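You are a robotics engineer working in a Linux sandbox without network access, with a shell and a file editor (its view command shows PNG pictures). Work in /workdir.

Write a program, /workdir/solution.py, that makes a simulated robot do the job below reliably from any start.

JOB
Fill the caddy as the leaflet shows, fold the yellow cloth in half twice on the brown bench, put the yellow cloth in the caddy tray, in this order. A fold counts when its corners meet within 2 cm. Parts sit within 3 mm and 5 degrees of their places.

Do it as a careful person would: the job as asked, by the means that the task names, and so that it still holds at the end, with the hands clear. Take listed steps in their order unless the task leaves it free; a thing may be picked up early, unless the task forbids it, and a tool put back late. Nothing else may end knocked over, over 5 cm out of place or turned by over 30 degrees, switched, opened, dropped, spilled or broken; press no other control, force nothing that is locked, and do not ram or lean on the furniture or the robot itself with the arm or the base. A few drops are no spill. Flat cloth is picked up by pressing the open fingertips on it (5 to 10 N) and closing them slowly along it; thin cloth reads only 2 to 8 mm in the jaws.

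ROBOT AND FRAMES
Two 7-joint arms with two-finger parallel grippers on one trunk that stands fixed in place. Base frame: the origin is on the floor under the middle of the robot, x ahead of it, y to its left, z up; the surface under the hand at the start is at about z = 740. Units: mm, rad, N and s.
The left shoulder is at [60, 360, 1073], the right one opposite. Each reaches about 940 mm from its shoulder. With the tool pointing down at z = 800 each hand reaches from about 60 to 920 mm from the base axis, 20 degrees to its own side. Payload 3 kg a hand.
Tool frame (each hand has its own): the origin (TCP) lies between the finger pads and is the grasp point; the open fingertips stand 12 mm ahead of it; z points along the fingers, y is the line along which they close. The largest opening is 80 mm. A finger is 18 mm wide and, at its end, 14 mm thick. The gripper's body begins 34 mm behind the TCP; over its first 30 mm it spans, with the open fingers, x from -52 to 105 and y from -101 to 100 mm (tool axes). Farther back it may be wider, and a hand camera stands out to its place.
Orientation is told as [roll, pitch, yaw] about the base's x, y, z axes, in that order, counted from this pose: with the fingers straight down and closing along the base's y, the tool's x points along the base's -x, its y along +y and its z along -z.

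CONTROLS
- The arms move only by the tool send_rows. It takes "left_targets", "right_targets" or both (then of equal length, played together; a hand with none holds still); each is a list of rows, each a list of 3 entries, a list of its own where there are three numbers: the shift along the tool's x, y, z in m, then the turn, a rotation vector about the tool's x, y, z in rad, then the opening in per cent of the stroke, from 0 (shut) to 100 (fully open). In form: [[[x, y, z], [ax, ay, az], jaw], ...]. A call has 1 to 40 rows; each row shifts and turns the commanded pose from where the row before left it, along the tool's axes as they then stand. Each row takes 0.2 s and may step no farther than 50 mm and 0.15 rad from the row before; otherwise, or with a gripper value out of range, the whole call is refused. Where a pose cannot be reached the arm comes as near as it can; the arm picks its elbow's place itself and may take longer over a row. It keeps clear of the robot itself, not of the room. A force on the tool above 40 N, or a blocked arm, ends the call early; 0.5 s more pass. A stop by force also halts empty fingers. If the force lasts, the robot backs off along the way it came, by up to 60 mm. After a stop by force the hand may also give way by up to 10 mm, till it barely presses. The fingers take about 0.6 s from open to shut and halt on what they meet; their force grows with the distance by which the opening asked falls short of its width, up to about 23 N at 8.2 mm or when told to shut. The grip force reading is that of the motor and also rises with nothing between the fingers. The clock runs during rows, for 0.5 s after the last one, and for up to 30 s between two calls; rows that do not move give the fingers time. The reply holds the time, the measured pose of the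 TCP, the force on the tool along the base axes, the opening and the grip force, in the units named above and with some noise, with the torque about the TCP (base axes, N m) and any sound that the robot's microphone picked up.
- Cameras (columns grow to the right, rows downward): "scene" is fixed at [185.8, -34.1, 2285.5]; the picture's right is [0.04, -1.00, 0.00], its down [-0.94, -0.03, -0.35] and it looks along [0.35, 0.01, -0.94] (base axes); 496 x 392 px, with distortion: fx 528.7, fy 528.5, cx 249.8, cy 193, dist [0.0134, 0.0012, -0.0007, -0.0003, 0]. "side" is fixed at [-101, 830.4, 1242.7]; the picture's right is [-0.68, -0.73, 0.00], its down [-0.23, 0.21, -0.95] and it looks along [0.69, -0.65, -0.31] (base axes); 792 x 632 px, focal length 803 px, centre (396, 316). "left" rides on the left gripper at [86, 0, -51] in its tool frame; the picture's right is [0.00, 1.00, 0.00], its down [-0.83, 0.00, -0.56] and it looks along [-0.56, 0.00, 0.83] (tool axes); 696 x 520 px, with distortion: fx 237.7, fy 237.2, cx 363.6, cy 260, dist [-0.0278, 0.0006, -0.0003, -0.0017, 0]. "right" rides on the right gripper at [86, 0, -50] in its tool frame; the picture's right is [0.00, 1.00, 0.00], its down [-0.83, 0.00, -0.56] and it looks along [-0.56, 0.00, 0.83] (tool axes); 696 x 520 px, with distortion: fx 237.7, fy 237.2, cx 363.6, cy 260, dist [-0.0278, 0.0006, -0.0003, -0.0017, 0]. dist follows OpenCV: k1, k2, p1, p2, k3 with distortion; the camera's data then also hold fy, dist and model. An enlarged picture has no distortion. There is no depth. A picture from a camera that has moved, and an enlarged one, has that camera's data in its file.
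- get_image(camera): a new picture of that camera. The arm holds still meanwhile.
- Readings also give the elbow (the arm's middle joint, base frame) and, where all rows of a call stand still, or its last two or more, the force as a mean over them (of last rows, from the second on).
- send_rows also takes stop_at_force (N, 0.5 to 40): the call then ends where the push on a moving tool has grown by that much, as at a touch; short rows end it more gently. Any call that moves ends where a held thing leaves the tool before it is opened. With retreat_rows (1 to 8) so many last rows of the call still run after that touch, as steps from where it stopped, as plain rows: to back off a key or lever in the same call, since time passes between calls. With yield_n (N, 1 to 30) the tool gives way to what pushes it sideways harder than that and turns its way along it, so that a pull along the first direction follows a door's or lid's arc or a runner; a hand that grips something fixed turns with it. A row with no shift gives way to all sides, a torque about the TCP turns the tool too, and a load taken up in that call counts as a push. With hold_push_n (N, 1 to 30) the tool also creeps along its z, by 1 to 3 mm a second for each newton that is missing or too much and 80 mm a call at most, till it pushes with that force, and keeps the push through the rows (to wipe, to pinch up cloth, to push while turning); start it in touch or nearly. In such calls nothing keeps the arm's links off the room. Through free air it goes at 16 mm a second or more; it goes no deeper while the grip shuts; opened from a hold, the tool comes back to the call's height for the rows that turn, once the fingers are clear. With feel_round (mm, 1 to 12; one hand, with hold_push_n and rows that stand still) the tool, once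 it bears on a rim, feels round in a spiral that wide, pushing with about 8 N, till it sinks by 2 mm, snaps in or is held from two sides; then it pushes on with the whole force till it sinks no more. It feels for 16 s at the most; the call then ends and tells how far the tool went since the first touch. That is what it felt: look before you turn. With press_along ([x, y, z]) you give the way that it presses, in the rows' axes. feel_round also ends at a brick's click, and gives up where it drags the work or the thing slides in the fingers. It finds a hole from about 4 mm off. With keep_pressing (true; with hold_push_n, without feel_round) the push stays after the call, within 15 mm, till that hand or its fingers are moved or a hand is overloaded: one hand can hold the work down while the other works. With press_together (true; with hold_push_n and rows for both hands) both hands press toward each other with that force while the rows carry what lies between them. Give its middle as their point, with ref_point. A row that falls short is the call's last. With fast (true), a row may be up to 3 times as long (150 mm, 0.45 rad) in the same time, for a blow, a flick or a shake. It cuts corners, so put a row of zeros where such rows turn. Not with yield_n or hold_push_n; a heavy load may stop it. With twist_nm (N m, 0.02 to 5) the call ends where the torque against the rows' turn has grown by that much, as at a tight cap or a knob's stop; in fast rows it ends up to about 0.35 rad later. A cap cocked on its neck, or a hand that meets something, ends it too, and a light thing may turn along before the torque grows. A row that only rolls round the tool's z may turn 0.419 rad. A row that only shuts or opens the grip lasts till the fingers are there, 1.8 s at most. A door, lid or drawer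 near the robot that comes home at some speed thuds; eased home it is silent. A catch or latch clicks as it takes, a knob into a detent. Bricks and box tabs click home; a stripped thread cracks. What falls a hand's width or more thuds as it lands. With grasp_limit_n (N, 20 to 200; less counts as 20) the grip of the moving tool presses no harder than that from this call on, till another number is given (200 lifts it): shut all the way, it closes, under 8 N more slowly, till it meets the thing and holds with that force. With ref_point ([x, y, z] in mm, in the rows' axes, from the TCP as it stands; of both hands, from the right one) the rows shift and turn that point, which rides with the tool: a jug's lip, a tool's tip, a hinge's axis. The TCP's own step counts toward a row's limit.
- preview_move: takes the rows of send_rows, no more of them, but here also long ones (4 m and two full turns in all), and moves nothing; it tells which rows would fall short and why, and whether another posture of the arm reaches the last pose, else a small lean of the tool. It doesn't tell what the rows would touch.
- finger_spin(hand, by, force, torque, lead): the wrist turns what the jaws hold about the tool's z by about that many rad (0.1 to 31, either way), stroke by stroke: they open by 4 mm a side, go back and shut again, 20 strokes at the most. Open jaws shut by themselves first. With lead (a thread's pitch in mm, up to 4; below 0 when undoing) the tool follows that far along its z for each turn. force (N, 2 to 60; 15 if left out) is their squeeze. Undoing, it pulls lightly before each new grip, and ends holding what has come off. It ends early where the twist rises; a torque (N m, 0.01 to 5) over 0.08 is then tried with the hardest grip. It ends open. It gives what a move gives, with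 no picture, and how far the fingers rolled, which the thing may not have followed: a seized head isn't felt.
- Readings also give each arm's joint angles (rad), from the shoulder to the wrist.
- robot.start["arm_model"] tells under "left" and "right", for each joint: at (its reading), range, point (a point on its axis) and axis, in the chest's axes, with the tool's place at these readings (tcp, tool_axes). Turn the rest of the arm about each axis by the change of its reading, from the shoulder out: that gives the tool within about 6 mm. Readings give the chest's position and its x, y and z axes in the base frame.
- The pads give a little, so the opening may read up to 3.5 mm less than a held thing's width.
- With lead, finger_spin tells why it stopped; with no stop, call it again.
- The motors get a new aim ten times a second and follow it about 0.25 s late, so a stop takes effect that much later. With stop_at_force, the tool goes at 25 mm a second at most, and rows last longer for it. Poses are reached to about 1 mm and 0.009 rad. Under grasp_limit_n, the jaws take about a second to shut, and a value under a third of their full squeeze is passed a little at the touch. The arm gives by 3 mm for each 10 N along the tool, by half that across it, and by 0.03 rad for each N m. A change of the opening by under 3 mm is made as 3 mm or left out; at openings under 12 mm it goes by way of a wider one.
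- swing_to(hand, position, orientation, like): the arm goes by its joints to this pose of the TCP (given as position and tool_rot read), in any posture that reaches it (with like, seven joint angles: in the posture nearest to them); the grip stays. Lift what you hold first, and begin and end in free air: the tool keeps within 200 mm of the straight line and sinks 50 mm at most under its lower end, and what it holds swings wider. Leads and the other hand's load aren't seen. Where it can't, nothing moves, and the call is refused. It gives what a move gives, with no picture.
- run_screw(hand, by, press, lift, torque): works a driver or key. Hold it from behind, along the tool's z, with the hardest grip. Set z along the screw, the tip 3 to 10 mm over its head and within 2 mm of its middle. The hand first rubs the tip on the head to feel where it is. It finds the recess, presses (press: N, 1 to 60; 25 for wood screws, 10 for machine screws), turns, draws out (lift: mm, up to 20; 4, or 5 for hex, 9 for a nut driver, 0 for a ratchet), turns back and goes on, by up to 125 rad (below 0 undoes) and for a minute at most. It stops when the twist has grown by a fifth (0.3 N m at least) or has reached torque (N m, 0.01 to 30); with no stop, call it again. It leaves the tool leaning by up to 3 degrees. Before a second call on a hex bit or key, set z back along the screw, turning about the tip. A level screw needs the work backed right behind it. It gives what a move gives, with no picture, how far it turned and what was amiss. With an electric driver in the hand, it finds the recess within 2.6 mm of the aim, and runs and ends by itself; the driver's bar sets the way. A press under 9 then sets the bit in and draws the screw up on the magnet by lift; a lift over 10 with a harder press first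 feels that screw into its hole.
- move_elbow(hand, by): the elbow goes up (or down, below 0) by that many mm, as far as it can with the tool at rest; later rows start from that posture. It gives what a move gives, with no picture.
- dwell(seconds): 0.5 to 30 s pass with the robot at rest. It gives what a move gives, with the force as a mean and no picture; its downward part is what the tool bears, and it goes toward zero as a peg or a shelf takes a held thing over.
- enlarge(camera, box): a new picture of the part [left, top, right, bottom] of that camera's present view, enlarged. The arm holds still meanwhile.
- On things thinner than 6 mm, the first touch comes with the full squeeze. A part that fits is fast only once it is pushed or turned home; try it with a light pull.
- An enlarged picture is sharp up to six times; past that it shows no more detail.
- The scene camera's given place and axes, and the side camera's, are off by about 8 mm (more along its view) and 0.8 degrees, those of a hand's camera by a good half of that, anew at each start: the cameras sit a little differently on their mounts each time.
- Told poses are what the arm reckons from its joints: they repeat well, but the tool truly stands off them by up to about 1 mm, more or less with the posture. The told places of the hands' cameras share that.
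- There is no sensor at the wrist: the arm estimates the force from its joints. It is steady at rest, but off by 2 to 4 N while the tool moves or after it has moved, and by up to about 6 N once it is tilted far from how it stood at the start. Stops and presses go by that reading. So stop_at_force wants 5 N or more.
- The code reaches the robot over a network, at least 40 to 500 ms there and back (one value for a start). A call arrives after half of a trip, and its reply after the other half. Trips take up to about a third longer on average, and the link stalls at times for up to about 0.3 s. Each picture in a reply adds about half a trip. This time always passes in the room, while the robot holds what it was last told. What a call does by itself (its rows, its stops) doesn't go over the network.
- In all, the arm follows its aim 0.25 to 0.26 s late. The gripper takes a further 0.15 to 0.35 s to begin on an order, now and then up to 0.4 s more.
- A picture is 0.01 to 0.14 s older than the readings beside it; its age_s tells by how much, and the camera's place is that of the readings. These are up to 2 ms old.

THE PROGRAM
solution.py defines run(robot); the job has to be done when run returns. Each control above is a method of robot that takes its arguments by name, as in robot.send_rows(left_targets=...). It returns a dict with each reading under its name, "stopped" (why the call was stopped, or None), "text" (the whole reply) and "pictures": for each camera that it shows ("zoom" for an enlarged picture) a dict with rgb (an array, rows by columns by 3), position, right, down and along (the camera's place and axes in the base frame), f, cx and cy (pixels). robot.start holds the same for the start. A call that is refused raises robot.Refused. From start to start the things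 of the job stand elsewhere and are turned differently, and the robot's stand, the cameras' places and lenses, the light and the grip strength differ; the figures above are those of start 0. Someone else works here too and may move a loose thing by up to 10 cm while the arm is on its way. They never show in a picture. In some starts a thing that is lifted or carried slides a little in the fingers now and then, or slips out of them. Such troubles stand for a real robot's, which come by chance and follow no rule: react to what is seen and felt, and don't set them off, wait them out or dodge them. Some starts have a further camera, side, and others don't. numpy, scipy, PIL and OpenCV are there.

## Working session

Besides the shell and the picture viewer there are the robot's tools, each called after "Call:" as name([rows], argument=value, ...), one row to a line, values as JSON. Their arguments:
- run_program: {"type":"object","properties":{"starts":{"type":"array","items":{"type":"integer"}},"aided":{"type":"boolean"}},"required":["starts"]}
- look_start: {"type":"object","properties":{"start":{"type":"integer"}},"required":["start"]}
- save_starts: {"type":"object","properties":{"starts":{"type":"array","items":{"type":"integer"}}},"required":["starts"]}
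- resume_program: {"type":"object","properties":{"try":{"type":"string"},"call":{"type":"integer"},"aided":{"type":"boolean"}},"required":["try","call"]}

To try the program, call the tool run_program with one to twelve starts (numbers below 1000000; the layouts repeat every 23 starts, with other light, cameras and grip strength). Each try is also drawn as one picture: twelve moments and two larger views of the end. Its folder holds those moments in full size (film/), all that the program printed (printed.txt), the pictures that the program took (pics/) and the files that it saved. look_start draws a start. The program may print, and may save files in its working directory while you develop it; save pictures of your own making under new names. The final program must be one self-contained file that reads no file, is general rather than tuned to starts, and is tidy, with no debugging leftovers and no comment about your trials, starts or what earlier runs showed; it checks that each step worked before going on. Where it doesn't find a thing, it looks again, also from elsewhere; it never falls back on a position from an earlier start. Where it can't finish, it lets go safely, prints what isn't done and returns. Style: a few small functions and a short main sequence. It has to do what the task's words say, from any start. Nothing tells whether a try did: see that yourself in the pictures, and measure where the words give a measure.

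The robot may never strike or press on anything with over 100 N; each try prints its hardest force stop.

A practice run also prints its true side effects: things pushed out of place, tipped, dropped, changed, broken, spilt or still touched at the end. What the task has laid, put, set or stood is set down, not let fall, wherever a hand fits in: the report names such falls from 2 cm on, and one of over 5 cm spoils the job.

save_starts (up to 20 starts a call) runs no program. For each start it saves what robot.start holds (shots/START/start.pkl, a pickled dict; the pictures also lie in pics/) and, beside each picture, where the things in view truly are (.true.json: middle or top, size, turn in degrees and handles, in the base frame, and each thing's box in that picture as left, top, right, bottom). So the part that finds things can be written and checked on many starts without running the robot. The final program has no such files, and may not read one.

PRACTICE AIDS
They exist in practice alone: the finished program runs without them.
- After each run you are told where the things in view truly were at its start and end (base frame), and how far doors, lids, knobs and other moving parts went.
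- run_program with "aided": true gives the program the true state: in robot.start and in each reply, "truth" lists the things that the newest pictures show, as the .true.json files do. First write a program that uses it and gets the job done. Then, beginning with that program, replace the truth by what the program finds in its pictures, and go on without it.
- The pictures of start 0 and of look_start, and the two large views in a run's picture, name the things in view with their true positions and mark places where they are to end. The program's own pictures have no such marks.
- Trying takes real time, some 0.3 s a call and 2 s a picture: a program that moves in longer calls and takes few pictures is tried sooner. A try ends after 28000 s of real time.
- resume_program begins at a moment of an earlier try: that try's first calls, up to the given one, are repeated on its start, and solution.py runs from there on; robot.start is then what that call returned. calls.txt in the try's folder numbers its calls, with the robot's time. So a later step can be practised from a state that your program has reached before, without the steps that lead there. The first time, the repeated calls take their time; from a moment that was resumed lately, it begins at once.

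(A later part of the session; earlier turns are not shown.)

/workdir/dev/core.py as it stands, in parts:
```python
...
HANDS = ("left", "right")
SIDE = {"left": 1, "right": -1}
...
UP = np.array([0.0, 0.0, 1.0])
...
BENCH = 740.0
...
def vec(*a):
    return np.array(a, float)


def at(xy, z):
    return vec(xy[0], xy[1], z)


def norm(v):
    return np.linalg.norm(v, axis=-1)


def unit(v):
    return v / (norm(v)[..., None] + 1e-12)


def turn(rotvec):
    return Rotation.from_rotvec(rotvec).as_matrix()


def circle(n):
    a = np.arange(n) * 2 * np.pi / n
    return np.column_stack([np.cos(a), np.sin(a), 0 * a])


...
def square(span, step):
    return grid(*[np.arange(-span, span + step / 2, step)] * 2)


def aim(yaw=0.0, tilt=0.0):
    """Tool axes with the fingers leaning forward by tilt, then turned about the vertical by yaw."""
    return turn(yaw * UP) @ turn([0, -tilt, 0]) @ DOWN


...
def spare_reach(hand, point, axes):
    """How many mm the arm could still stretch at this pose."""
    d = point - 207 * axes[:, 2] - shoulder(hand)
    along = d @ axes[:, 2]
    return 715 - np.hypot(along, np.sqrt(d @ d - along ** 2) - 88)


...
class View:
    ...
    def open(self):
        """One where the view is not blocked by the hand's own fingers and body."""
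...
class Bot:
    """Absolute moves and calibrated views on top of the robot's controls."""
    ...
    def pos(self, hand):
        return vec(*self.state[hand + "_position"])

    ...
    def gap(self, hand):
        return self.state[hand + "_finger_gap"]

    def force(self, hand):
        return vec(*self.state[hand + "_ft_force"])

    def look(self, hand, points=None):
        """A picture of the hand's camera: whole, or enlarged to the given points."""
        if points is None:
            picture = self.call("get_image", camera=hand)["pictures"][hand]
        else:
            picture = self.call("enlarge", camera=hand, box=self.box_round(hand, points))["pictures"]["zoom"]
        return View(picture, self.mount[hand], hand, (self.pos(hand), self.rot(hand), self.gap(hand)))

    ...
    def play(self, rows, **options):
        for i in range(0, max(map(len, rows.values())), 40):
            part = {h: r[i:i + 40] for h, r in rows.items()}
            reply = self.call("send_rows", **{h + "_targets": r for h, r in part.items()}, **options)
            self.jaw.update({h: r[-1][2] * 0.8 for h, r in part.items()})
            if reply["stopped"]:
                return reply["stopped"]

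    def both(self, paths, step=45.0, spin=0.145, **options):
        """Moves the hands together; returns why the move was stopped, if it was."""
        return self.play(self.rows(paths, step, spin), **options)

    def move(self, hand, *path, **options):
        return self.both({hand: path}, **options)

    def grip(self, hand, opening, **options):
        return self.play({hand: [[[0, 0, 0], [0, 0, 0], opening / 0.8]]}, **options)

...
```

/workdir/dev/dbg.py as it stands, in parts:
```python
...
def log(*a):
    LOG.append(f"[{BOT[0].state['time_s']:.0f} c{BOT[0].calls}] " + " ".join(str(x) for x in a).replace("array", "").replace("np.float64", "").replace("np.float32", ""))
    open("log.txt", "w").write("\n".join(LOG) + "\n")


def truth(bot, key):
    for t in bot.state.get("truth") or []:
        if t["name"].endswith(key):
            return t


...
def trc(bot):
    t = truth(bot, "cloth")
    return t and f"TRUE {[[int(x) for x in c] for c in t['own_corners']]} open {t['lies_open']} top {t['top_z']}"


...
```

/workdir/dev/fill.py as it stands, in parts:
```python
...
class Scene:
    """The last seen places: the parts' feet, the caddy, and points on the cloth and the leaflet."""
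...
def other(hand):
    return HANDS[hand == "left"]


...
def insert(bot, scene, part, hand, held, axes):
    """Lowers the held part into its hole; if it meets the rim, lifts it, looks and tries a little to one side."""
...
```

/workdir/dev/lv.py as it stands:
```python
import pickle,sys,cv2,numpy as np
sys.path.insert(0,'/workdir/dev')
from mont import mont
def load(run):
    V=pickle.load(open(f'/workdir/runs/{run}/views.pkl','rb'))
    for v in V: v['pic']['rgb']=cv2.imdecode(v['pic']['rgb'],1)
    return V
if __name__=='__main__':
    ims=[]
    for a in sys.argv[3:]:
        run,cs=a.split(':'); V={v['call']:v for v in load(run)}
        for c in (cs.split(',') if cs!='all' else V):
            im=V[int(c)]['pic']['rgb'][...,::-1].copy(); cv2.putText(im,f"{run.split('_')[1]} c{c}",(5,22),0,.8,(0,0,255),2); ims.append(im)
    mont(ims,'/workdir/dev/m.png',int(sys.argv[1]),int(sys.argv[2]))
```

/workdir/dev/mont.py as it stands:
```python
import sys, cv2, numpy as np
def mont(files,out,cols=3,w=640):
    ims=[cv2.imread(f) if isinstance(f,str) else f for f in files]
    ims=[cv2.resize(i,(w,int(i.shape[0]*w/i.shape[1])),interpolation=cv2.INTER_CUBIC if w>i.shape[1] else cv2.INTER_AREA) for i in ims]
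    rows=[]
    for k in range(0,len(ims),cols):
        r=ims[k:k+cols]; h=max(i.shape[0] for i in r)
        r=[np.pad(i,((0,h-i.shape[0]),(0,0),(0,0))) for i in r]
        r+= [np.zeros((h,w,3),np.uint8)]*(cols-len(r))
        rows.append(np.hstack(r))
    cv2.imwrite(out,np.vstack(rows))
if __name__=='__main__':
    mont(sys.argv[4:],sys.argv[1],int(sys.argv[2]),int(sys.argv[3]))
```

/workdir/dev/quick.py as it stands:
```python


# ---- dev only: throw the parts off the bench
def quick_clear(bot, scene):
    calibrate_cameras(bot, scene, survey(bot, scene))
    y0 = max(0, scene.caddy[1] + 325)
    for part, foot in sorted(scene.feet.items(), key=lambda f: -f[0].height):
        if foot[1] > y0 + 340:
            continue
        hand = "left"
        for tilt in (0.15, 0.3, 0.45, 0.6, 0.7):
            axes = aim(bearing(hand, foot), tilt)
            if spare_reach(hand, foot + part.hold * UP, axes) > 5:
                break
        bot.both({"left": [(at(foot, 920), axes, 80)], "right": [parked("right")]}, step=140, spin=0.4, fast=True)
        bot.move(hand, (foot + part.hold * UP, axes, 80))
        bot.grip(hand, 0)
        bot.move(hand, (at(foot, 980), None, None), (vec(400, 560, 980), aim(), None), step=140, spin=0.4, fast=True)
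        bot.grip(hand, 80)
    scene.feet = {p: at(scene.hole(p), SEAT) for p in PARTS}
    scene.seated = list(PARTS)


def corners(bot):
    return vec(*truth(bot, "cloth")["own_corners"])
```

```bash
cd /workdir; for s in 0 3 10 1; do echo "== $s"; grep -vE "mount|survey" runs/008_start$s/log.txt | cut -c1-200; done; python3 - <<'EOF'
import sys; sys.path.insert(0,'dev')
from lv import *
ims=[]
for s in (0,3,10,1):
    V=load(f'008_start{s}')[-9:]
    for v in V:
        im=v['pic']['rgb'][::-1,::-1,::-1].copy(); cv2.putText(im,f"{s} c{v['call']}",(5,30),0,1.2,(0,0,255),3); ims.append(im)
mont(ims[:18],'dev/m.png',5,360)
EOF
```

```text
== 0
[64 c37] TOP start TRUE [[752, -11, 741], [830, -107, 746], [752, -44, 779], [753, 143, 741]] open 0.2 top 808.0
[75 c40] pinch left [755.52 123.16 741.  ] 756.7 [756.9 122.8 755.3] 2.7 [0.2 0.2 8.1]
[84 c43] HANG [ 701.6   63.6 1226.2] 2.7 TRUE [[726, 78, 936], [724, 32, 842], [770, 11, 1011], [700, 83, 1202]] open 0.14 top 1228.0
[87 c45] HANG [ 701.3   63.3 1226.2] 2.7 TRUE [[728, 56, 936], [662, 26, 842], [702, -6, 993], [718, 74, 1202]] open 0.14 top 1226.0
[90 c47] HANG [ 701.5   63.8 1225.8] 2.7 TRUE [[710, 37, 936], [649, 70, 842], [653, 27, 989], [719, 55, 1202]] open 0.14 top 1226.0
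[97 c50] TOP kite TRUE [[736, 21, 741], [633, 27, 741], [659, -41, 741], [779, -125, 741]] open 0.25 top 808.0
[106 c54] pinch left [ 766.42 -109.45  741.  ] 933.6 [709.5 -40.4 934.1] 0.0 [-3.2 20.6  6.9]
[111 c58] pinch right [648.45  14.3  741.  ] 926.9 [ 610.4 -145.4  921.4] 0.0 [  0.4 -20.2   0.3]
[114 c59] hanging 0.0 0.0 [-0.8 -0.7  1.2] [0.9 0.7 1.1] TRUE [[736, 21, 741], [633, 27, 741], [659, -41, 741], [779, -125, 741]] open 0.25 top 808.0
[124 c64] TOP triangle TRUE [[736, 21, 741], [633, 27, 741], [659, -41, 741], [779, -125, 741]] open 0.25 top 808.0
[128 c65] STOPPED stopped in row 8 (left hand): the arm was blocked (arm near the other arm); the commanded pose is now the measured one
[132 c67] pinch left [678.31 -35.8  741.  ] 911.5 [659.3  -2.4 906.9] 0.0 [1.8 1.  3.8]
[136 c69] pinch right [648.45  14.3  741.  ] 914.8 [ 615.3 -121.4  911.2] 0.0 [0.6 0.9 0.2]
[139 c70] hanging 0.0 0.0 [-0.4 -0.9 -0.4] [-0.2 -0.9  0. ] TRUE [[736, 21, 741], [633, 27, 741], [659, -41, 741], [779, -125, 741]] open 0.25 top 808.0
[150 c75] TOP flat TRUE [[736, 21, 741], [633, 27, 741], [659, -41, 741], [779, -125, 741]] open 0.25 top 808.0
[150 c75] real 282
== 3
[82 c47] TOP start TRUE [[713, -96, 741], [705, -219, 743], [727, -140, 796], [818, 14, 741]] open 0.23 top 797.0
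[93 c50] pinch left [807.44  -2.98 741.  ] 757.8 [805.6  -4.5 757.2] 1.8 [ 0.3 -0.2  7.2]
[101 c53] HANG [ 700.4   55.7 1227.3] 0.0 TRUE [[713, -96, 741], [705, -219, 744], [731, -136, 796], [817, 26, 741]] open 0.26 top 796.0
[104 c55] HANG [ 700.3   56.3 1226.6] 0.0 TRUE [[713, -96, 741], [705, -219, 744], [731, -136, 796], [817, 26, 741]] open 0.26 top 796.0
[106 c57] HANG [ 700.6   55.8 1226.8] 0.0 TRUE [[713, -96, 741], [705, -219, 744], [731, -136, 796], [817, 26, 741]] open 0.26 top 796.0
[112 c60] TOP kite TRUE [[713, -96, 741], [705, -219, 744], [731, -136, 796], [817, 26, 741]] open 0.26 top 796.0
[119 c63] pinch left [807.08   8.63 741.  ] 757.3 [806.4   7.2 757.1] 0.0 [-0.3 -0.3  6.2]
[124 c65] pinch right [ 711.16 -199.97  744.  ] 758.6 [ 712.3 -199.3  757.3] 10.7 [0.9 0.6 7.1]
[127 c66] hanging 0.0 9.8 [-0.1  0.3 -0.6] [-0.8  0.2 -0.2] TRUE [[775, -213, 752], [783, -234, 954], [784, -216, 788], [840, -35, 741]] open 0.23 top 1007.0
[137 c71] TOP triangle TRUE [[718, -237, 760], [594, -242, 750], [733, -231, 758], [814, -59, 741]] open 0.31 top 786.0
[139 c72] STOPPED stopped in row 8 (right hand): the force on the tool passed its limit at 40 N (the readings are from after the stop); the commanded pose is now the measured one
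[143 c74] pinch left [ 716.55 -217.05  760.  ] 896.9 [ 694.8 -137.   892.3] 0.0 [2.3 0.5 3.8]
[147 c76] pinch right [ 612.49 -234.38  750.  ] 867.6 [ 600.  -259.   857.4] 0.0 [ 0.7  0.9 -0.5]
[151 c77] hanging 0.0 0.0 [ 1.6  0.1 -1. ] [-1.  -0.1 -1. ] TRUE [[718, -237, 760], [594, -242, 750], [733, -231, 758], [814, -59, 741]] open 0.31 top 786.0
[161 c82] TOP flat TRUE [[719, -237, 761], [596, -243, 749], [735, -231, 758], [814, -59, 741]] open 0.31 top 786.0
[161 c82] real 312
== 10
[74 c42] TOP start TRUE [[770, 97, 741], [803, 0, 741], [756, 78, 783], [797, 247, 741]] open 0.19 top 828.0
[82 c45] pinch left [794.82 227.12 741.  ] 752.6 [796.4 226.3 752.6] 0.0 [-0.5 -0.4  6.2]
[91 c48] HANG [ 702.5  115.2 1225.6] 0.0 TRUE [[770, 97, 741], [801, -2, 741], [749, 78, 778], [806, 248, 741]] open 0.19 top 812.0
[94 c50] HANG [ 702.9  115.4 1225.8] 0.0 TRUE [[770, 97, 741], [801, -2, 741], [749, 78, 778], [806, 248, 741]] open 0.19 top 812.0
[98 c52] HANG [ 702.7  114.9 1225.9] 0.0 TRUE [[770, 97, 741], [801, -2, 741], [749, 78, 778], [806, 248, 741]] open 0.19 top 812.0
[105 c55] TOP kite TRUE [[770, 97, 741], [801, -2, 741], [749, 78, 778], [806, 248, 741]] open 0.19 top 812.0
[118 c58] pinch left [802.62 228.29 741.  ] 755.3 [804.  227.2 754.6] 2.2 [-1.5 -0.9  7.5]
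[122 c60] pinch right [797.42  17.68 741.  ] 759.3 [796.1  18.  757.8] 0.0 [-0.4  1.8  2.4]
[126 c61] hanging 2.1 0.0 [-0.7  1.2 -2. ] [ 0.8  0.3 -0.5] TRUE [[758, 150, 741], [789, 25, 741], [832, 153, 749], [788, 237, 993]] open 0.22 top 1009.0
[136 c66] TOP triangle TRUE [[756, 151, 741], [794, 28, 741], [833, 172, 742], [585, 251, 742]] open 0.4 top 783.0
[150 c69] pinch left [813.54 167.4  742.  ] 755.9 [814.  166.9 755.4] 0.0 [-1.1  0.   7. ]
[159 c71] pinch right [786.19  46.41 741.  ] 756.8 [785.4  47.7 756.5] 2.1 [-3.   0.8  7.7]
[163 c72] hanging 0.0 2.0 [-1.8  0.9 -2.5] [-1.2 -1.  -1.1] TRUE [[758, -151, 784], [772, -77, 1057], [769, -153, 792], [779, 94, 741]] open 0.21 top 1070.0
[174 c77] TOP flat TRUE [[748, -133, 741], [552, -83, 741], [798, -143, 741], [744, 89, 741]] open 0.37 top 778.0
[174 c77] real 420
== 1
[66 c42] TOP start TRUE [[691, 232, 741], [744, 120, 741], [753, 212, 796], [803, 356, 741]] open 0.25 top 801.0
[78 c45] pinch left [794.97 337.68 741.  ] 755.2 [796.7 336.3 754.7] 0.0 [-0.7 -0.7  6.5]
[85 c48] HANG [ 700.2  210.7 1225.5] 0.0 TRUE [[691, 233, 741], [743, 118, 741], [816, 158, 774], [789, 383, 747]] open 0.3 top 802.0
[88 c50] HANG [ 701.   210.9 1225.4] 0.0 TRUE [[691, 233, 741], [743, 118, 741], [816, 158, 774], [789, 383, 747]] open 0.3 top 802.0
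[91 c52] HANG [ 701.1  211.1 1225.6] 0.0 TRUE [[691, 233, 741], [743, 118, 741], [816, 158, 774], [789, 383, 747]] open 0.3 top 802.0
[103 c55] TOP kite TRUE [[691, 233, 741], [743, 118, 741], [816, 158, 774], [789, 383, 747]] open 0.3 top 802.0
[110 c58] pinch left [785.4  363.33 747.  ] 754.2 [786.2 362.5 753.9] 1.7 [-0.5 -1.9  8.1]
[113 c60] pinch right [746.15 137.75 741.  ] 763.3 [744.9 138.3 762.8] 0.0 [1.7 0.7 5.7]
[116 c61] hanging 1.7 0.0 [ 0.5 -0.2  0.8] [-0.4 -0.3 -0.4] TRUE [[669, 319, 743], [724, 118, 741], [888, 327, 741], [753, 347, 972]] open 0.28 top 998.0
[125 c66] TOP triangle TRUE [[670, 295, 741], [715, 125, 741], [817, 408, 747], [569, 348, 741]] open 0.46 top 789.0
[132 c69] pinch left [802.26 394.48 747.  ] 754.0 [803.7 393.8 753.6] 1.7 [-1.1  0.1  7.8]
[136 c71] pinch right [712.39 144.83 741.  ] 757.4 [710.2 145.8 757. ] 0.0 [0.2 1.6 6.6]
[139 c72] hanging 1.7 0.0 [ 0.8 -1.4 -0.1] [ 0.2 -0.4 -0.6] TRUE [[700, 262, 741], [694, 334, 767], [777, 293, 1058], [765, 221, 828]] open 0.11 top 1072.0
[149 c77] TOP flat TRUE [[699, 263, 741], [695, 334, 741], [541, 315, 761], [733, 230, 779]] open 0.24 top 807.0
[149 c77] real 332
```

View /workdir/dev/m.png

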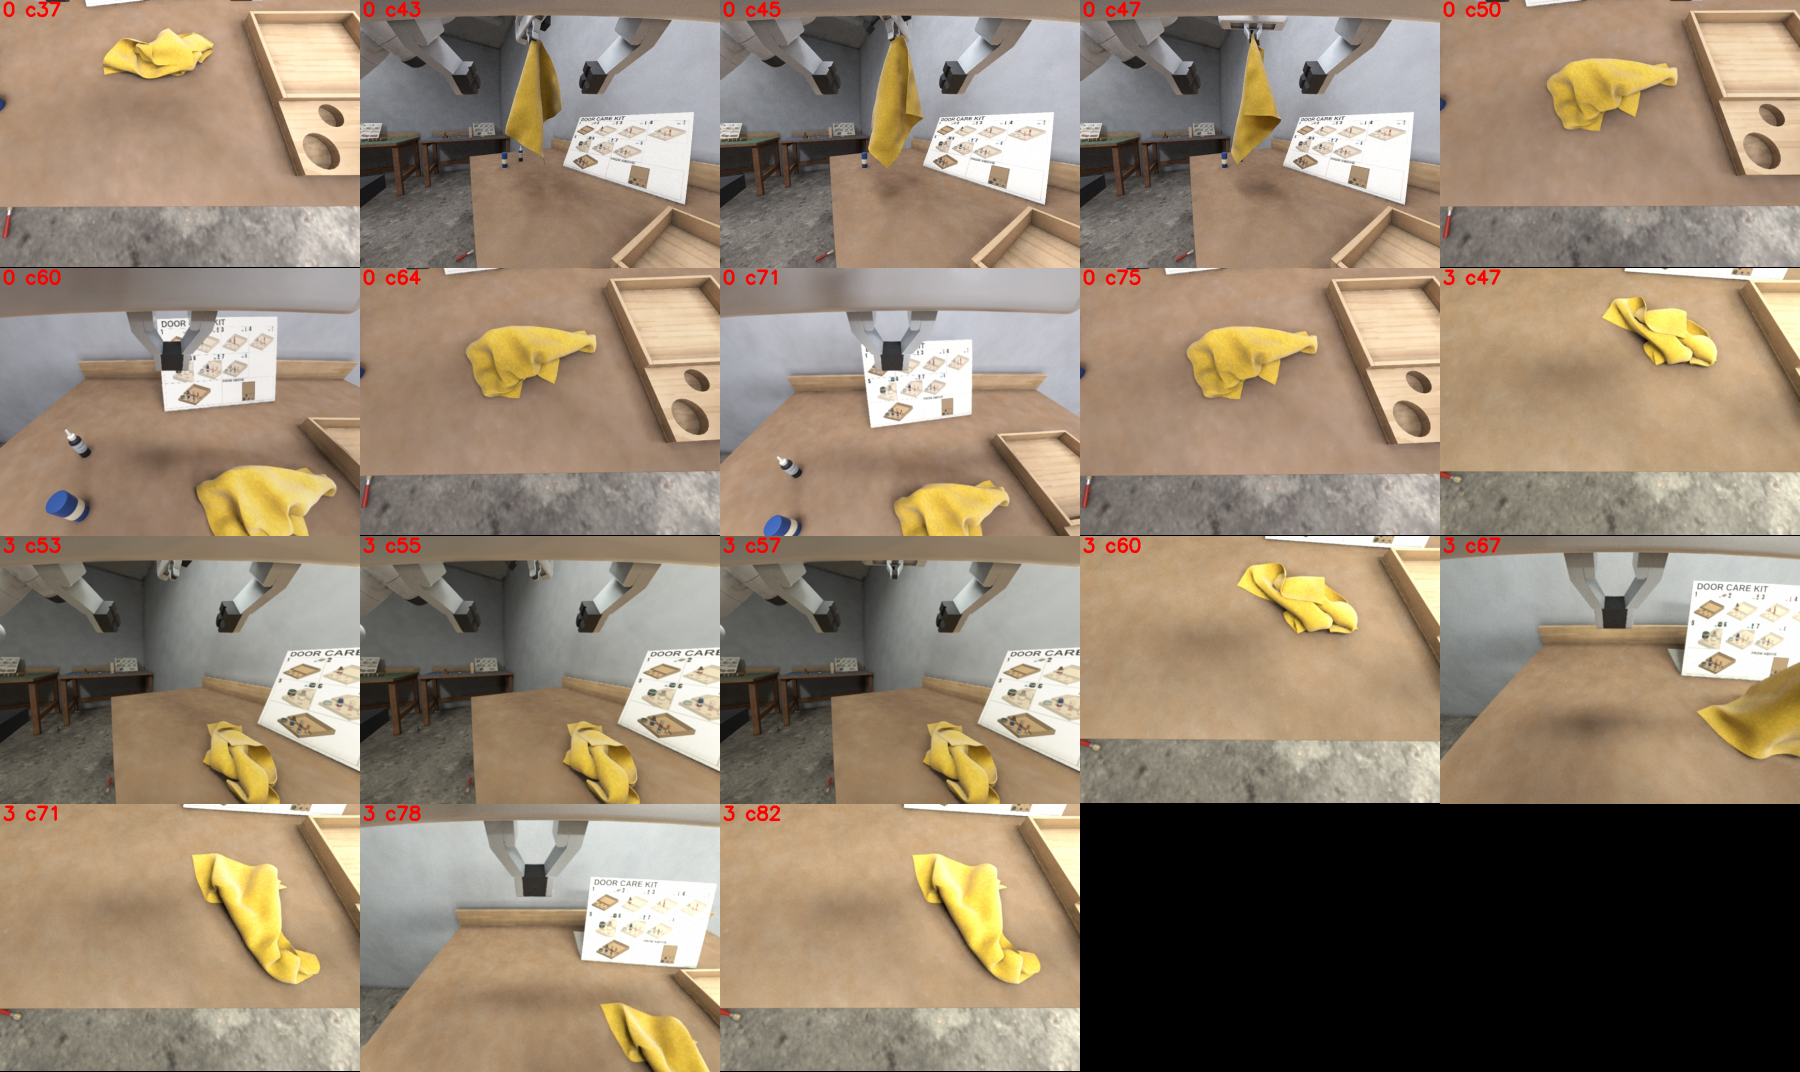

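```bash
cd /workdir && python3 - <<'EOF'
import sys; sys.path.insert(0,'dev')
from lv import *
for s in (0,10):
  for v in load(f'008_start{s}'):
    t=[x for x in v['truth'] if 'plywood' in x['name']]
    if t: print(v['call'], t[0]['centre'][:2], end='; ')
  print()
print([x for x in v['truth'] if 'cloth' in x['name']])
ims=[]
for s,cs in ((0,(45,47)),(10,(66,73,77)),(1,(55,66,73,77))):
    for v in load(f'008_start{s}'):
      if v['call'] in cs:
        im=v['pic']['rgb'][::-1,::-1,::-1].copy(); cv2.putText(im,f"{s} c{v['call']}",(5,30),0,1.2,(0,0,255),3); ims.append(im)
mont(ims,'dev/m.png',3,640)
EOF
cat runs/008_start0/calls.txt | cut -c1-150 | sed -n 46,58p
```

```text
2 [730.0, -320.0]; 3 [730.0, -320.0]; 5 [730.0, -320.0]; 6 [730.0, -320.0]; 8 [730.0, -320.0]; 9 [730.0, -320.0]; 11 [730.0, -320.0]; 12 [730.0, -320.0]; 14 [730.0, -320.0]; 15 [730.0, -320.0]; 37 [730.0, -320.0]; 43 [730.0, -320.0]; 45 [730.0, -320.0]; 47 [730.0, -320.0]; 50 [730.0, -320.0]; 60 [730.0, -320.0]; 64 [733.0, -331.0]; 71 [733.0, -331.0]; 75 [733.0, -331.0]; 
2 [730.0, -270.0]; 3 [730.0, -270.0]; 5 [730.0, -270.0]; 6 [730.0, -270.0]; 8 [730.0, -270.0]; 9 [730.0, -270.0]; 11 [730.0, -270.0]; 12 [730.0, -270.0]; 14 [730.0, -270.0]; 15 [730.0, -270.0]; 42 [730.0, -270.0]; 48 [730.0, -270.0]; 50 [730.0, -270.0]; 52 [730.0, -270.0]; 55 [730.0, -270.0]; 62 [730.0, -270.0]; 66 [733.0, -280.0]; 73 [733.0, -280.0]; 77 [733.0, -280.0]; 
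[{'name': 'yellow cloth', 'centre': [705.0, -52.0, 753.0], 'corners': [[699.0, -146.0, 759.0], [839.0, -77.0, 745.0], [744.0, 89.0, 741.0], [541.0, -71.0, 748.0]], 'top_z': 778.0, 'own_corners': [[748.0, -133.0, 741.0], [552.0, -83.0, 741.0], [798.0, -143.0, 741.0], [744.0, 89.0, 741.0]], 'lies_open': 0.37}]
46 90.2 s send_rows
47 90.5 s get_image
48 92.3 s send_rows
49 96.9 s send_rows
50 97.2 s enlarge
51 99.3 s send_rows
52 103.0 s send_rows
53 104.0 s send_rows
54 105.9 s send_rows
55 107.1 s send_rows
56 108.0 s send_rows
57 109.0 s send_rows
58 110.7 s send_rows
```

View /workdir/dev/m.png

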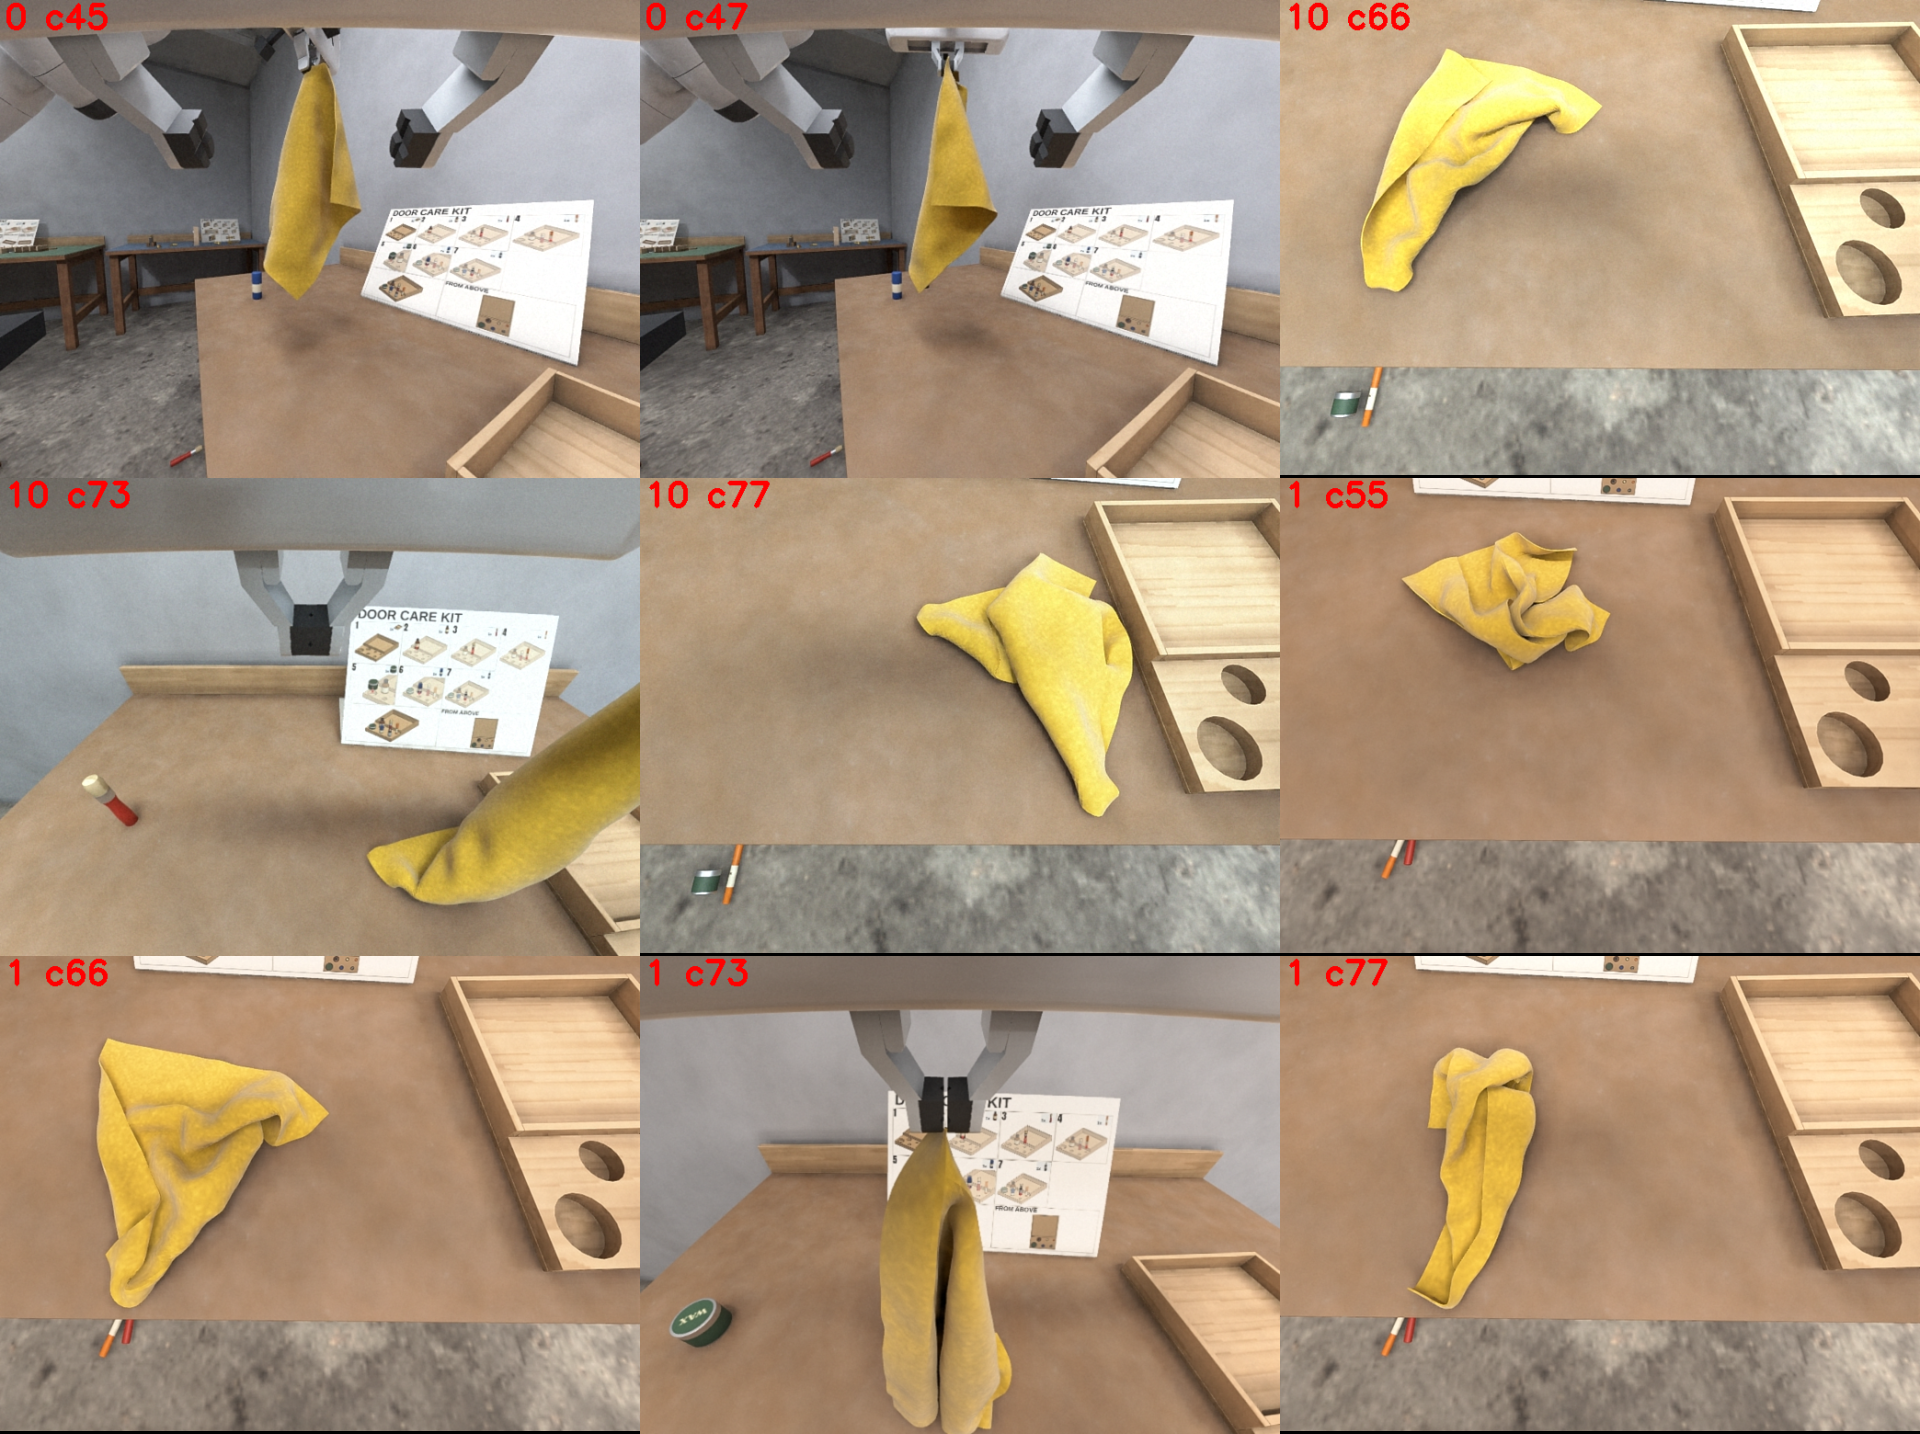

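```bash
cd /workdir && cat > dev/c2.py <<'EOF'


def lean_for(hand, point, yaw):
    for tilt in np.radians(np.arange(0, 41, 5)):
        if spare_reach(hand, point, aim(yaw, tilt)) > 12:
            break
    return aim(yaw, tilt)


def pinch(bot, grips, opening=60, push=7, steps=4):
    bot.both({h: [(at(p, max(BENCH + 70, bot.pos(h)[2])), a, opening), (at(p, BENCH + 22), a, opening)] for h, (p, a) in grips.items()})
    for h, (p, a) in grips.items():
        tip = at(p, BENCH - 3) - 12 * a[:, 2]
        bot.move(h, (tip, a, None), step=3, stop_at_force=5)
        bot.play({h: [[[0, 0, 0], [0, 0, 0], o / 0.8] for o in np.linspace(opening, 0, steps + 1)]}, hold_push_n=push, press_along=(a.T @ -UP).tolist())


def top(bot, y0, name):
    bot.both({"left": [(at(bot.pos("left"), max(bot.pos("left")[2], 880)), None, None)] + [(vec(620, y0 + 40, 1080), aim(), 80)] * 2,
              "right": [(at(bot.pos("right"), max(bot.pos("right")[2], 880)), None, None)] + [(vec(560, y0 - 330, 1060), aim(), 80)] * 2})
    bot.look("left", vec(700, y0, BENCH) + square(230, 460))
    log("TOP", name, trc(bot))
    return corners(bot)


def flat_by_truth(bot, y0):
    for attempt in range(6):
        c = top(bot, y0, "start")
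        k = max(range(4), key=lambda i: norm(c[i] - vec(*truth(bot, "cloth")["centre"])) + 0.3 * c[i, 1] - c[i, 2])
        out = unit(at(c[k] - truth(bot, "cloth")["centre"], 0))
        p = c[k] - 30 * out
        pinch(bot, {"left": (p, lean_for("left", p, 0))}, 56)
        g = bot.gap("left")
        hold = vec(660, y0 + 90, 1210)
        bot.both({"left": [(at(p, 900), None, None)] + [(hold, aim(), None)] * 4, "right": [(vec(520, y0 - 170, 1010), aim(1.0, 1.2), 80)]}, step=35)
        bot.look("right")
        log("HANG", k, g, bot.gap("left"), bot.pos("left"), trc(bot))
        if bot.gap("left") < 0.8:
            continue
        way, yaw = 1.05, 0.0
        for _ in range(2):
            c = corners(bot)
            if _ == 0:
                j = max(((k + 1) % 4, (k + 3) % 4), key=lambda i: norm((c[i] - hold)[:2]))
            d = c[j] - hold
            yaw += (way + np.pi - np.arctan2(d[1], d[0]) + np.pi) % (2 * np.pi) - np.pi
            yaw = (yaw + 0.9 + np.pi) % (2 * np.pi) - np.pi - 0.9
            yaw = np.clip(yaw, -3.8, 2.0)
            bot.move("left", *[(None, aim(yaw), None)] * 5)
            bot.look("right")
        b = corners(bot)[j]
        d = unit(at(hold - b, 0))
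        axes = aim(np.clip(np.arctan2(d[1], d[0]), 0.3, 1.9), 1.25)
        log("side", j, yaw, b, d, trc(bot))
        bot.move("right", *[(b - 70 * axes[:, 2], axes, 60)] * 2)
        bot.look("right")
        b = corners(bot)[j]
        goal = b + 8 * axes[:, 2] + 4 * UP
        bot.move("right", (goal, axes, 60), (None, None, None), step=20)
        bot.look("right")
        log("at", goal, trc(bot))
        bot.grip("right", 0)
        bot.look("right")
        log("closed", bot.gap("right"), trc(bot))
        if bot.gap("right") < 0.8:
            bot.move("left", (vec(680, y0, 900), None, None), (vec(680, y0 + 100, 790), None, None), (None, None, 60))
            continue
        ax = {h: turn([0, -0.3, 0]) @ aim(-SIDE[h] * np.pi / 2, 0.3) for h in HANDS}
        pose = lambda x, z: {h: (vec(x, y0 + SIDE[h] * 128, z), ax[h], None) for h in HANDS}
        mid = {"left": (vec(700, y0 + 110, 1170), None, None), "right": (vec(690, y0 - 90, 1050), None, None)}
        bot.both({h: [mid[h]] + [pose(780, 1090)[h]] * 4 for h in HANDS}, step=30)
        bot.look("left")
        bot.look("right")
        log("two", bot.gap("left"), bot.gap("right"), bot.force("left"), bot.force("right"), bot.pos("left"), bot.pos("right"), trc(bot))
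        path = [pose(810, 1040), pose(640, 850), pose(545, 768)]
        bot.both({h: [p[h] for p in path] + [(None, None, 40)] * 3 for h in HANDS}, step=22)
        c = top(bot, y0, "flat")
        if truth(bot, "cloth")["lies_open"] > 0.85:
            return True


def study(bot, y0, n):
    rng = np.random.default_rng(int(bot.state["time_s"] * 1000))
    for trial in range(n):
        c = corners(bot)
        order = np.argsort(c[:, 0])
        k = order[trial % 2] if trial % 4 < 2 else order[2 + trial % 2]
        hand = "left" if c[k, 1] > c[:, 1].mean() - 200 and c[k, 1] > -60 else "right"
        e = [unit(at(c[(k + s) % 4] - c[k], 0)) for s in (1, 3)]
        u, v = sorted(e, key=lambda d: -abs(d[1]))
        w = rng.choice([30, 44, 60, 76])
        mode = rng.choice(["edge", "edge", "across", "along"])
        a, b = rng.choice([2, 10]), rng.choice([4, 10, 18])
        if mode == "edge":
            p, close = c[k] + (w / 2 + a) * u + b * v, u
        elif mode == "across":
            p, close = c[k] + (b + 14) * unit(u + v), unit(u - v)
        else:
            p, close = c[k] + (w / 2 + a) * unit(u + v), unit(u + v)
        yaw = np.arctan(-close[0] / close[1])
        push, steps = rng.choice([6, 10]), rng.choice([1, 4])
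        axes = lean_for(hand, p, yaw)
        bot.both({hand: [(at(bot.pos(hand), max(bot.pos(hand)[2], 830)), None, None), (at(p, 830), axes, w)], other(hand): [(vec(520, y0 - 400 * SIDE[hand], 1000), aim(), 80)]}, fast=True, step=100, spin=0.3)
        pinch(bot, {hand: (p, axes)}, w, int(push), steps)
        g, low = bot.gap(hand), bot.pos(hand)
        bot.move(hand, (low + 45 * UP, None, None), (None, None, None), step=20)
        bot.look(hand, bot.pos(hand) + 60 * circle(8) - 20 * UP)
        log("TRIAL", mode, "w", w, "a", a, "b", b, "F", push, "n", steps, "tilt", round(axes[:2, 2] @ axes[:2, 2], 2), "z", low[2], "gap", g, bot.gap(hand), "corner", (corners(bot)[k] - c[k]).round())
        bot.move(hand, (low + UP, None, None), (None, None, min(80, w + 10)), (None, None, None), (low + 60 * UP, None, None), step=20)
        log("    back", (corners(bot)[k] - c[k]).round(), truth(bot, "cloth")["lies_open"])


def run(robot):
    bot, scene = Bot(robot), Scene()
    quick_clear(bot, scene)
    y0 = max(0, scene.caddy[1] + 340)
    if flat_by_truth(bot, y0):
        study(bot, y0, 12)
        top(bot, y0, "end")
EOF
cat dev/core.py dev/items.py dev/fill.py dev/quick.py dev/c2.py dev/dbg.py > solution.py; python3 -c "import ast;ast.parse(open('solution.py').read())"
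```

```text
(no output)
```

Call:
run_program(starts=[0,3,10,1,9,19], aided=true)

```text
start 0: the program ran to its end; ended at 311 s after 147 calls; force stops 4, the hardest at 122 N; side effects: ck brush on the floor; ck pen on the floor; ck wax on the floor; picture: runs/009_start0/film.png
truly, at the start (base frame, mm): door oil bottle middle [622.0, 206.0, 790.0], turned 21.0 degrees; round wax brush middle [636.0, 292.0, 800.0], turned -100.0 degrees; touch-up pen middle [712.0, 299.0, 796.0], turned -69.0 degrees; small wax tin middle [884.0, 330.0, 761.0], turned 20.0 degrees; filler stick middle [683.0, 347.0, 779.0], turned 173.0 degrees; lock graphite puffer middle [798.0, 406.0, 788.0], turned -1.0 degrees; yellow cloth middle [791.0, 4.0, 765.0], its own corners [[752.0, -11.0, 741.0], [830.0, -107.0, 746.0], [752.0, -44.0, 779.0], [753.0, 143.0, 741.0]], 20% lying open; brown bench top [871.0, 0.0, 740.0], turned -90.0 degrees; caddy tray top [790.0, -320.0, 748.0], turned -90.0 degrees; plywood caddy middle [730.0, -320.0, 762.0], turned -90.0 degrees
truly, at the end (base frame, mm): door oil bottle middle [622.0, 198.0, 790.0], turned 31.0 degrees; round wax brush middle [-1400.0, 414.0, 11.0], turned 31.0 degrees; touch-up pen middle [-1093.0, 1561.0, 8.0], turned -152.0 degrees; small wax tin middle [-2751.0, 242.0, 27.0], turned 72.0 degrees; filler stick middle [683.0, 347.0, 779.0], turned 173.0 degrees; lock graphite puffer middle [798.0, 406.0, 788.0], turned -1.0 degrees; yellow cloth middle [688.0, 107.0, 754.0], its own corners [[760.0, -37.0, 741.0], [661.0, 139.0, 741.0], [788.0, 160.0, 741.0], [642.0, 93.0, 744.0]], 31% lying open; brown bench top [871.0, 0.0, 740.0], turned -90.0 degrees; caddy tray top [790.0, -320.0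, 748.0], turned -90.0 degrees; plywood caddy middle [730.0, -320.0, 762.0], turned -90.0 degrees

start 3: the program ran to its end; ended at 343 s after 168 calls; force stops 2, the hardest at 59 N; side effects: ck oil on the floor; ck brush on the floor; ck pen on the floor; ck wax on the floor; ck filler on the floor; ck graphite on the floor; picture: runs/009_start3/film.png
truly, at the start (base frame, mm): door oil bottle middle [695.0, 53.0, 790.0], turned -146.0 degrees; round wax brush middle [807.0, 117.0, 800.0], turned -95.0 degrees; touch-up pen middle [716.0, 190.0, 796.0], turned -69.0 degrees; small wax tin middle [614.0, 143.0, 761.0], turned -130.0 degrees; filler stick middle [587.0, 46.0, 779.0], turned 30.0 degrees; lock graphite puffer middle [621.0, 292.0, 788.0], turned -128.0 degrees; yellow cloth middle [761.0, -119.0, 761.0], its own corners [[713.0, -96.0, 741.0], [705.0, -219.0, 743.0], [727.0, -140.0, 796.0], [818.0, 14.0, 741.0]], 23% lying open; brown bench top [871.0, -150.0, 740.0], turned -90.0 degrees; caddy tray top [790.0, -470.0, 748.0], turned -90.0 degrees; plywood caddy middle [730.0, -470.0, 762.0], turned -90.0 degrees
truly, at the end (base frame, mm): door oil bottle middle [198.0, 559.0, 20.0], turned -88.0 degrees; round wax brush middle [496.0, 509.0, 11.0], turned 81.0 degrees; touch-up pen middle [569.0, 1114.0, 8.0], turned -86.0 degrees; small wax tin middle [432.0, 561.0, 27.0], turned -89.0 degrees; filler stick middle [46.0, 659.0, 14.0], turned 75.0 degrees; lock graphite puffer middle [211.0, 197.0, 12.0], turned 87.0 degrees; yellow cloth middle [676.0, -33.0, 789.0], its own corners [[641.0, 113.0, 741.0], [598.0, -88.0, 741.0], [681.0, 25.0, 898.0], [757.0, 0.0, 753.0]], 22% lying open; brown bench top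 [871.0, -150.0, 740.0], turned -90.0 degrees; caddy tray top [790.0, -470.0, 748.0], turned -90.0 degrees

start 10: the program ran to its end; ended at 328 s after 149 calls; force stops 5, the hardest at 46 N; side effects: ck oil on the floor; ck pen on the floor; ck wax on the floor; ck filler on the floor; ck graphite on the floor; picture: runs/009_start10/film.png
truly, at the start (base frame, mm): door oil bottle middle [860.0, 296.0, 790.0], turned -79.0 degrees; round wax brush middle [828.0, 482.0, 800.0], turned -83.0 degrees; touch-up pen middle [699.0, 321.0, 796.0], turned -125.0 degrees; small wax tin middle [603.0, 159.0, 761.0], turned 138.0 degrees; filler stick middle [566.0, 338.0, 779.0], turned 38.0 degrees; lock graphite puffer middle [587.0, 279.0, 788.0], turned -166.0 degrees; yellow cloth middle [806.0, 116.0, 770.0], its own corners [[770.0, 97.0, 741.0], [803.0, 0.0, 741.0], [756.0, 78.0, 783.0], [797.0, 247.0, 741.0]], 19% lying open; brown bench top [871.0, 50.0, 740.0], turned -90.0 degrees; caddy tray top [790.0, -270.0, 748.0], turned -90.0 degrees; plywood caddy middle [730.0, -270.0, 762.0], turned -90.0 degrees
truly, at the end (base frame, mm): door oil bottle middle [185.0, 426.0, 20.0], turned -109.0 degrees; round wax brush middle [828.0, 482.0, 800.0], turned -83.0 degrees; touch-up pen middle [459.0, 474.0, 8.0], turned 92.0 degrees; small wax tin middle [397.0, 561.0, 21.0], turned 159.0 degrees; filler stick middle [21.0, 498.0, 14.0], turned 96.0 degrees; lock graphite puffer middle [207.0, 466.0, 12.0], turned -99.0 degrees; yellow cloth middle [738.0, 162.0, 757.0], its own corners [[692.0, -18.0, 741.0], [743.0, 178.0, 741.0], [725.0, 168.0, 743.0], [764.0, 115.0, 741.0]], 25% lying open; brown bench top [871.0, 50.0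, 740.0], turned -90.0 degrees; caddy tray top [790.0, -270.0, 748.0], turned -90.0 degrees; plywood caddy middle [730.0, -270.0, 762.0], turned -90.0 degrees

start 1: the program ran to its end; ended at 284 s after 152 calls; force stops 1, the hardest at 49 N; side effects: ck oil on the floor; ck brush on the floor; ck pen on the floor; ck filler on the floor; ck graphite on the floor; picture: runs/009_start1/film.png
truly, at the start (base frame, mm): door oil bottle middle [587.0, 335.0, 790.0], turned 36.0 degrees; round wax brush middle [849.0, 415.0, 800.0], turned -83.0 degrees; touch-up pen middle [739.0, 313.0, 796.0], turned -101.0 degrees; small wax tin middle [785.0, 642.0, 761.0], turned 128.0 degrees; filler stick middle [945.0, 463.0, 779.0], turned -108.0 degrees; lock graphite puffer middle [665.0, 331.0, 788.0], turned -121.0 degrees; yellow cloth middle [746.0, 227.0, 760.0], its own corners [[691.0, 232.0, 741.0], [744.0, 120.0, 741.0], [753.0, 212.0, 796.0], [802.0, 356.0, 741.0]], 25% lying open; brown bench top [871.0, 150.0, 740.0], turned -90.0 degrees; caddy tray top [790.0, -170.0, 748.0], turned -90.0 degrees; plywood caddy middle [730.0, -170.0, 762.0], turned -90.0 degrees
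truly, at the end (base frame, mm): door oil bottle middle [157.0, 426.0, 20.0], turned 118.0 degrees; round wax brush middle [543.0, 562.0, 11.0], turned -88.0 degrees; touch-up pen middle [370.0, 742.0, 8.0], turned 112.0 degrees; small wax tin middle [785.0, 642.0, 761.0], turned 128.0 degrees; filler stick middle [861.0, 596.0, 14.0], turned -86.0 degrees; lock graphite puffer middle [209.0, 694.0, 12.0], turned -125.0 degrees; yellow cloth middle [774.0, 174.0, 750.0], its own corners [[689.0, 336.0, 741.0], [700.0, 66.0, 741.0], [753.0, 17.0, 741.0], [793.0, 279.0, 741.0]], 38% lying open; brown bench top [871.0, 150.0, 740.0], turned -90.0 degrees; caddy tray top [790.0, -170.0, 748.0], turned -90.0 degrees; plywood caddy middle [730.0, -170.0, 762.0], turned -90.0 degrees

start 9: the program ran to its end; ended at 296 s after 136 calls; force stops 0; side effects: ck pen on the floor; ck filler on the floor; ck graphite on the floor; picture: runs/009_start9/film.png
truly, at the start (base frame, mm): door oil bottle middle [800.0, 435.0, 790.0], turned 40.0 degrees; round wax brush middle [848.0, 355.0, 800.0], turned -79.0 degrees; touch-up pen middle [748.0, 219.0, 796.0], turned -56.0 degrees; small wax tin middle [639.0, 415.0, 761.0], turned -4.0 degrees; filler stick middle [636.0, 116.0, 779.0], turned 147.0 degrees; lock graphite puffer middle [625.0, 224.0, 788.0], turned -115.0 degrees; yellow cloth middle [830.0, 56.0, 766.0], its own corners [[778.0, 51.0, 743.0], [857.0, -56.0, 741.0], [784.0, -4.0, 782.0], [820.0, 205.0, 762.0]], 21% lying open; brown bench top [871.0, -50.0, 740.0], turned -90.0 degrees; caddy tray top [790.0, -370.0, 748.0], turned -90.0 degrees; plywood caddy middle [730.0, -370.0, 762.0], turned -90.0 degrees
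truly, at the end (base frame, mm): door oil bottle middle [800.0, 435.0, 790.0], turned 40.0 degrees; round wax brush middle [848.0, 355.0, 800.0], turned -79.0 degrees; touch-up pen middle [440.0, 529.0, 8.0], turned 88.0 degrees; small wax tin middle [639.0, 415.0, 761.0], turned -4.0 degrees; filler stick middle [173.0, 506.0, 14.0], turned -139.0 degrees; lock graphite puffer middle [215.0, 606.0, 12.0], turned -101.0 degrees; yellow cloth middle [574.0, -27.0, 750.0], its own corners [[594.0, -88.0, 748.0], [650.0, -206.0, 742.0], [637.0, -85.0, 741.0], [542.0, 152.0, 764.0]], 41% lying open; brown bench top [871.0, -50.0, 740.0], turned -90.0 degrees; caddy tray top [790.0, -370.0, 748.0], turned -90.0 degrees; plywood caddy middle [730.0, -370.0, 762.0], turned -90.0 degrees

start 19: the program ran to its end; ended at 275 s after 143 calls; force stops 1, the hardest at 49 N; side effects: ck oil on the floor; ck pen on the floor; ck filler on the floor; ck cloth is still touched; picture: runs/009_start19/film.png
truly, at the start (base frame, mm): door oil bottle middle [831.0, 237.0, 790.0], turned 115.0 degrees; round wax brush middle [792.0, 361.0, 800.0], turned -80.0 degrees; touch-up pen middle [709.0, 292.0, 796.0], turned -56.0 degrees; small wax tin middle [873.0, 365.0, 761.0], turned -159.0 degrees; filler stick middle [622.0, 168.0, 779.0], turned 96.0 degrees; lock graphite puffer middle [725.0, 355.0, 788.0], turned 108.0 degrees; yellow cloth middle [811.0, 60.0, 761.0], its own corners [[758.0, 71.0, 741.0], [786.0, -53.0, 741.0], [802.0, 21.0, 790.0], [858.0, 211.0, 741.0]], 27% lying open; brown bench top [871.0, 0.0, 740.0], turned -90.0 degrees; caddy tray top [790.0, -320.0, 748.0], turned -90.0 degrees; plywood caddy middle [730.0,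 -320.0, 762.0], turned -90.0 degrees
truly, at the end (base frame, mm): door oil bottle middle [130.0, 552.0, 20.0], turned 92.0 degrees; round wax brush middle [792.0, 361.0, 800.0], turned -80.0 degrees; touch-up pen middle [446.0, 421.0, 8.0], turned 82.0 degrees; small wax tin middle [873.0, 365.0, 761.0], turned -159.0 degrees; filler stick middle [334.0, 570.0, 14.0], turned 82.0 degrees; lock graphite puffer middle [725.0, 355.0, 788.0], turned 108.0 degrees; yellow cloth middle [703.0, 108.0, 761.0], its own corners [[665.0, 125.0, 798.0], [634.0, 51.0, 741.0], [651.0, 179.0, 741.0], [695.0, 43.0, 741.0]], 19% lying open; brown bench top [871.0, 0.0, 740.0], turned -90.0 degrees; caddy tray top [790.0, -320.0, 748.0], turned -90.0 degrees; plywood caddy middle [730.0, -320.0, 762.0], turned -90.0 degrees; leaflet middle [1088.0, -69.0, 873.0], turned -98.0 degrees
```

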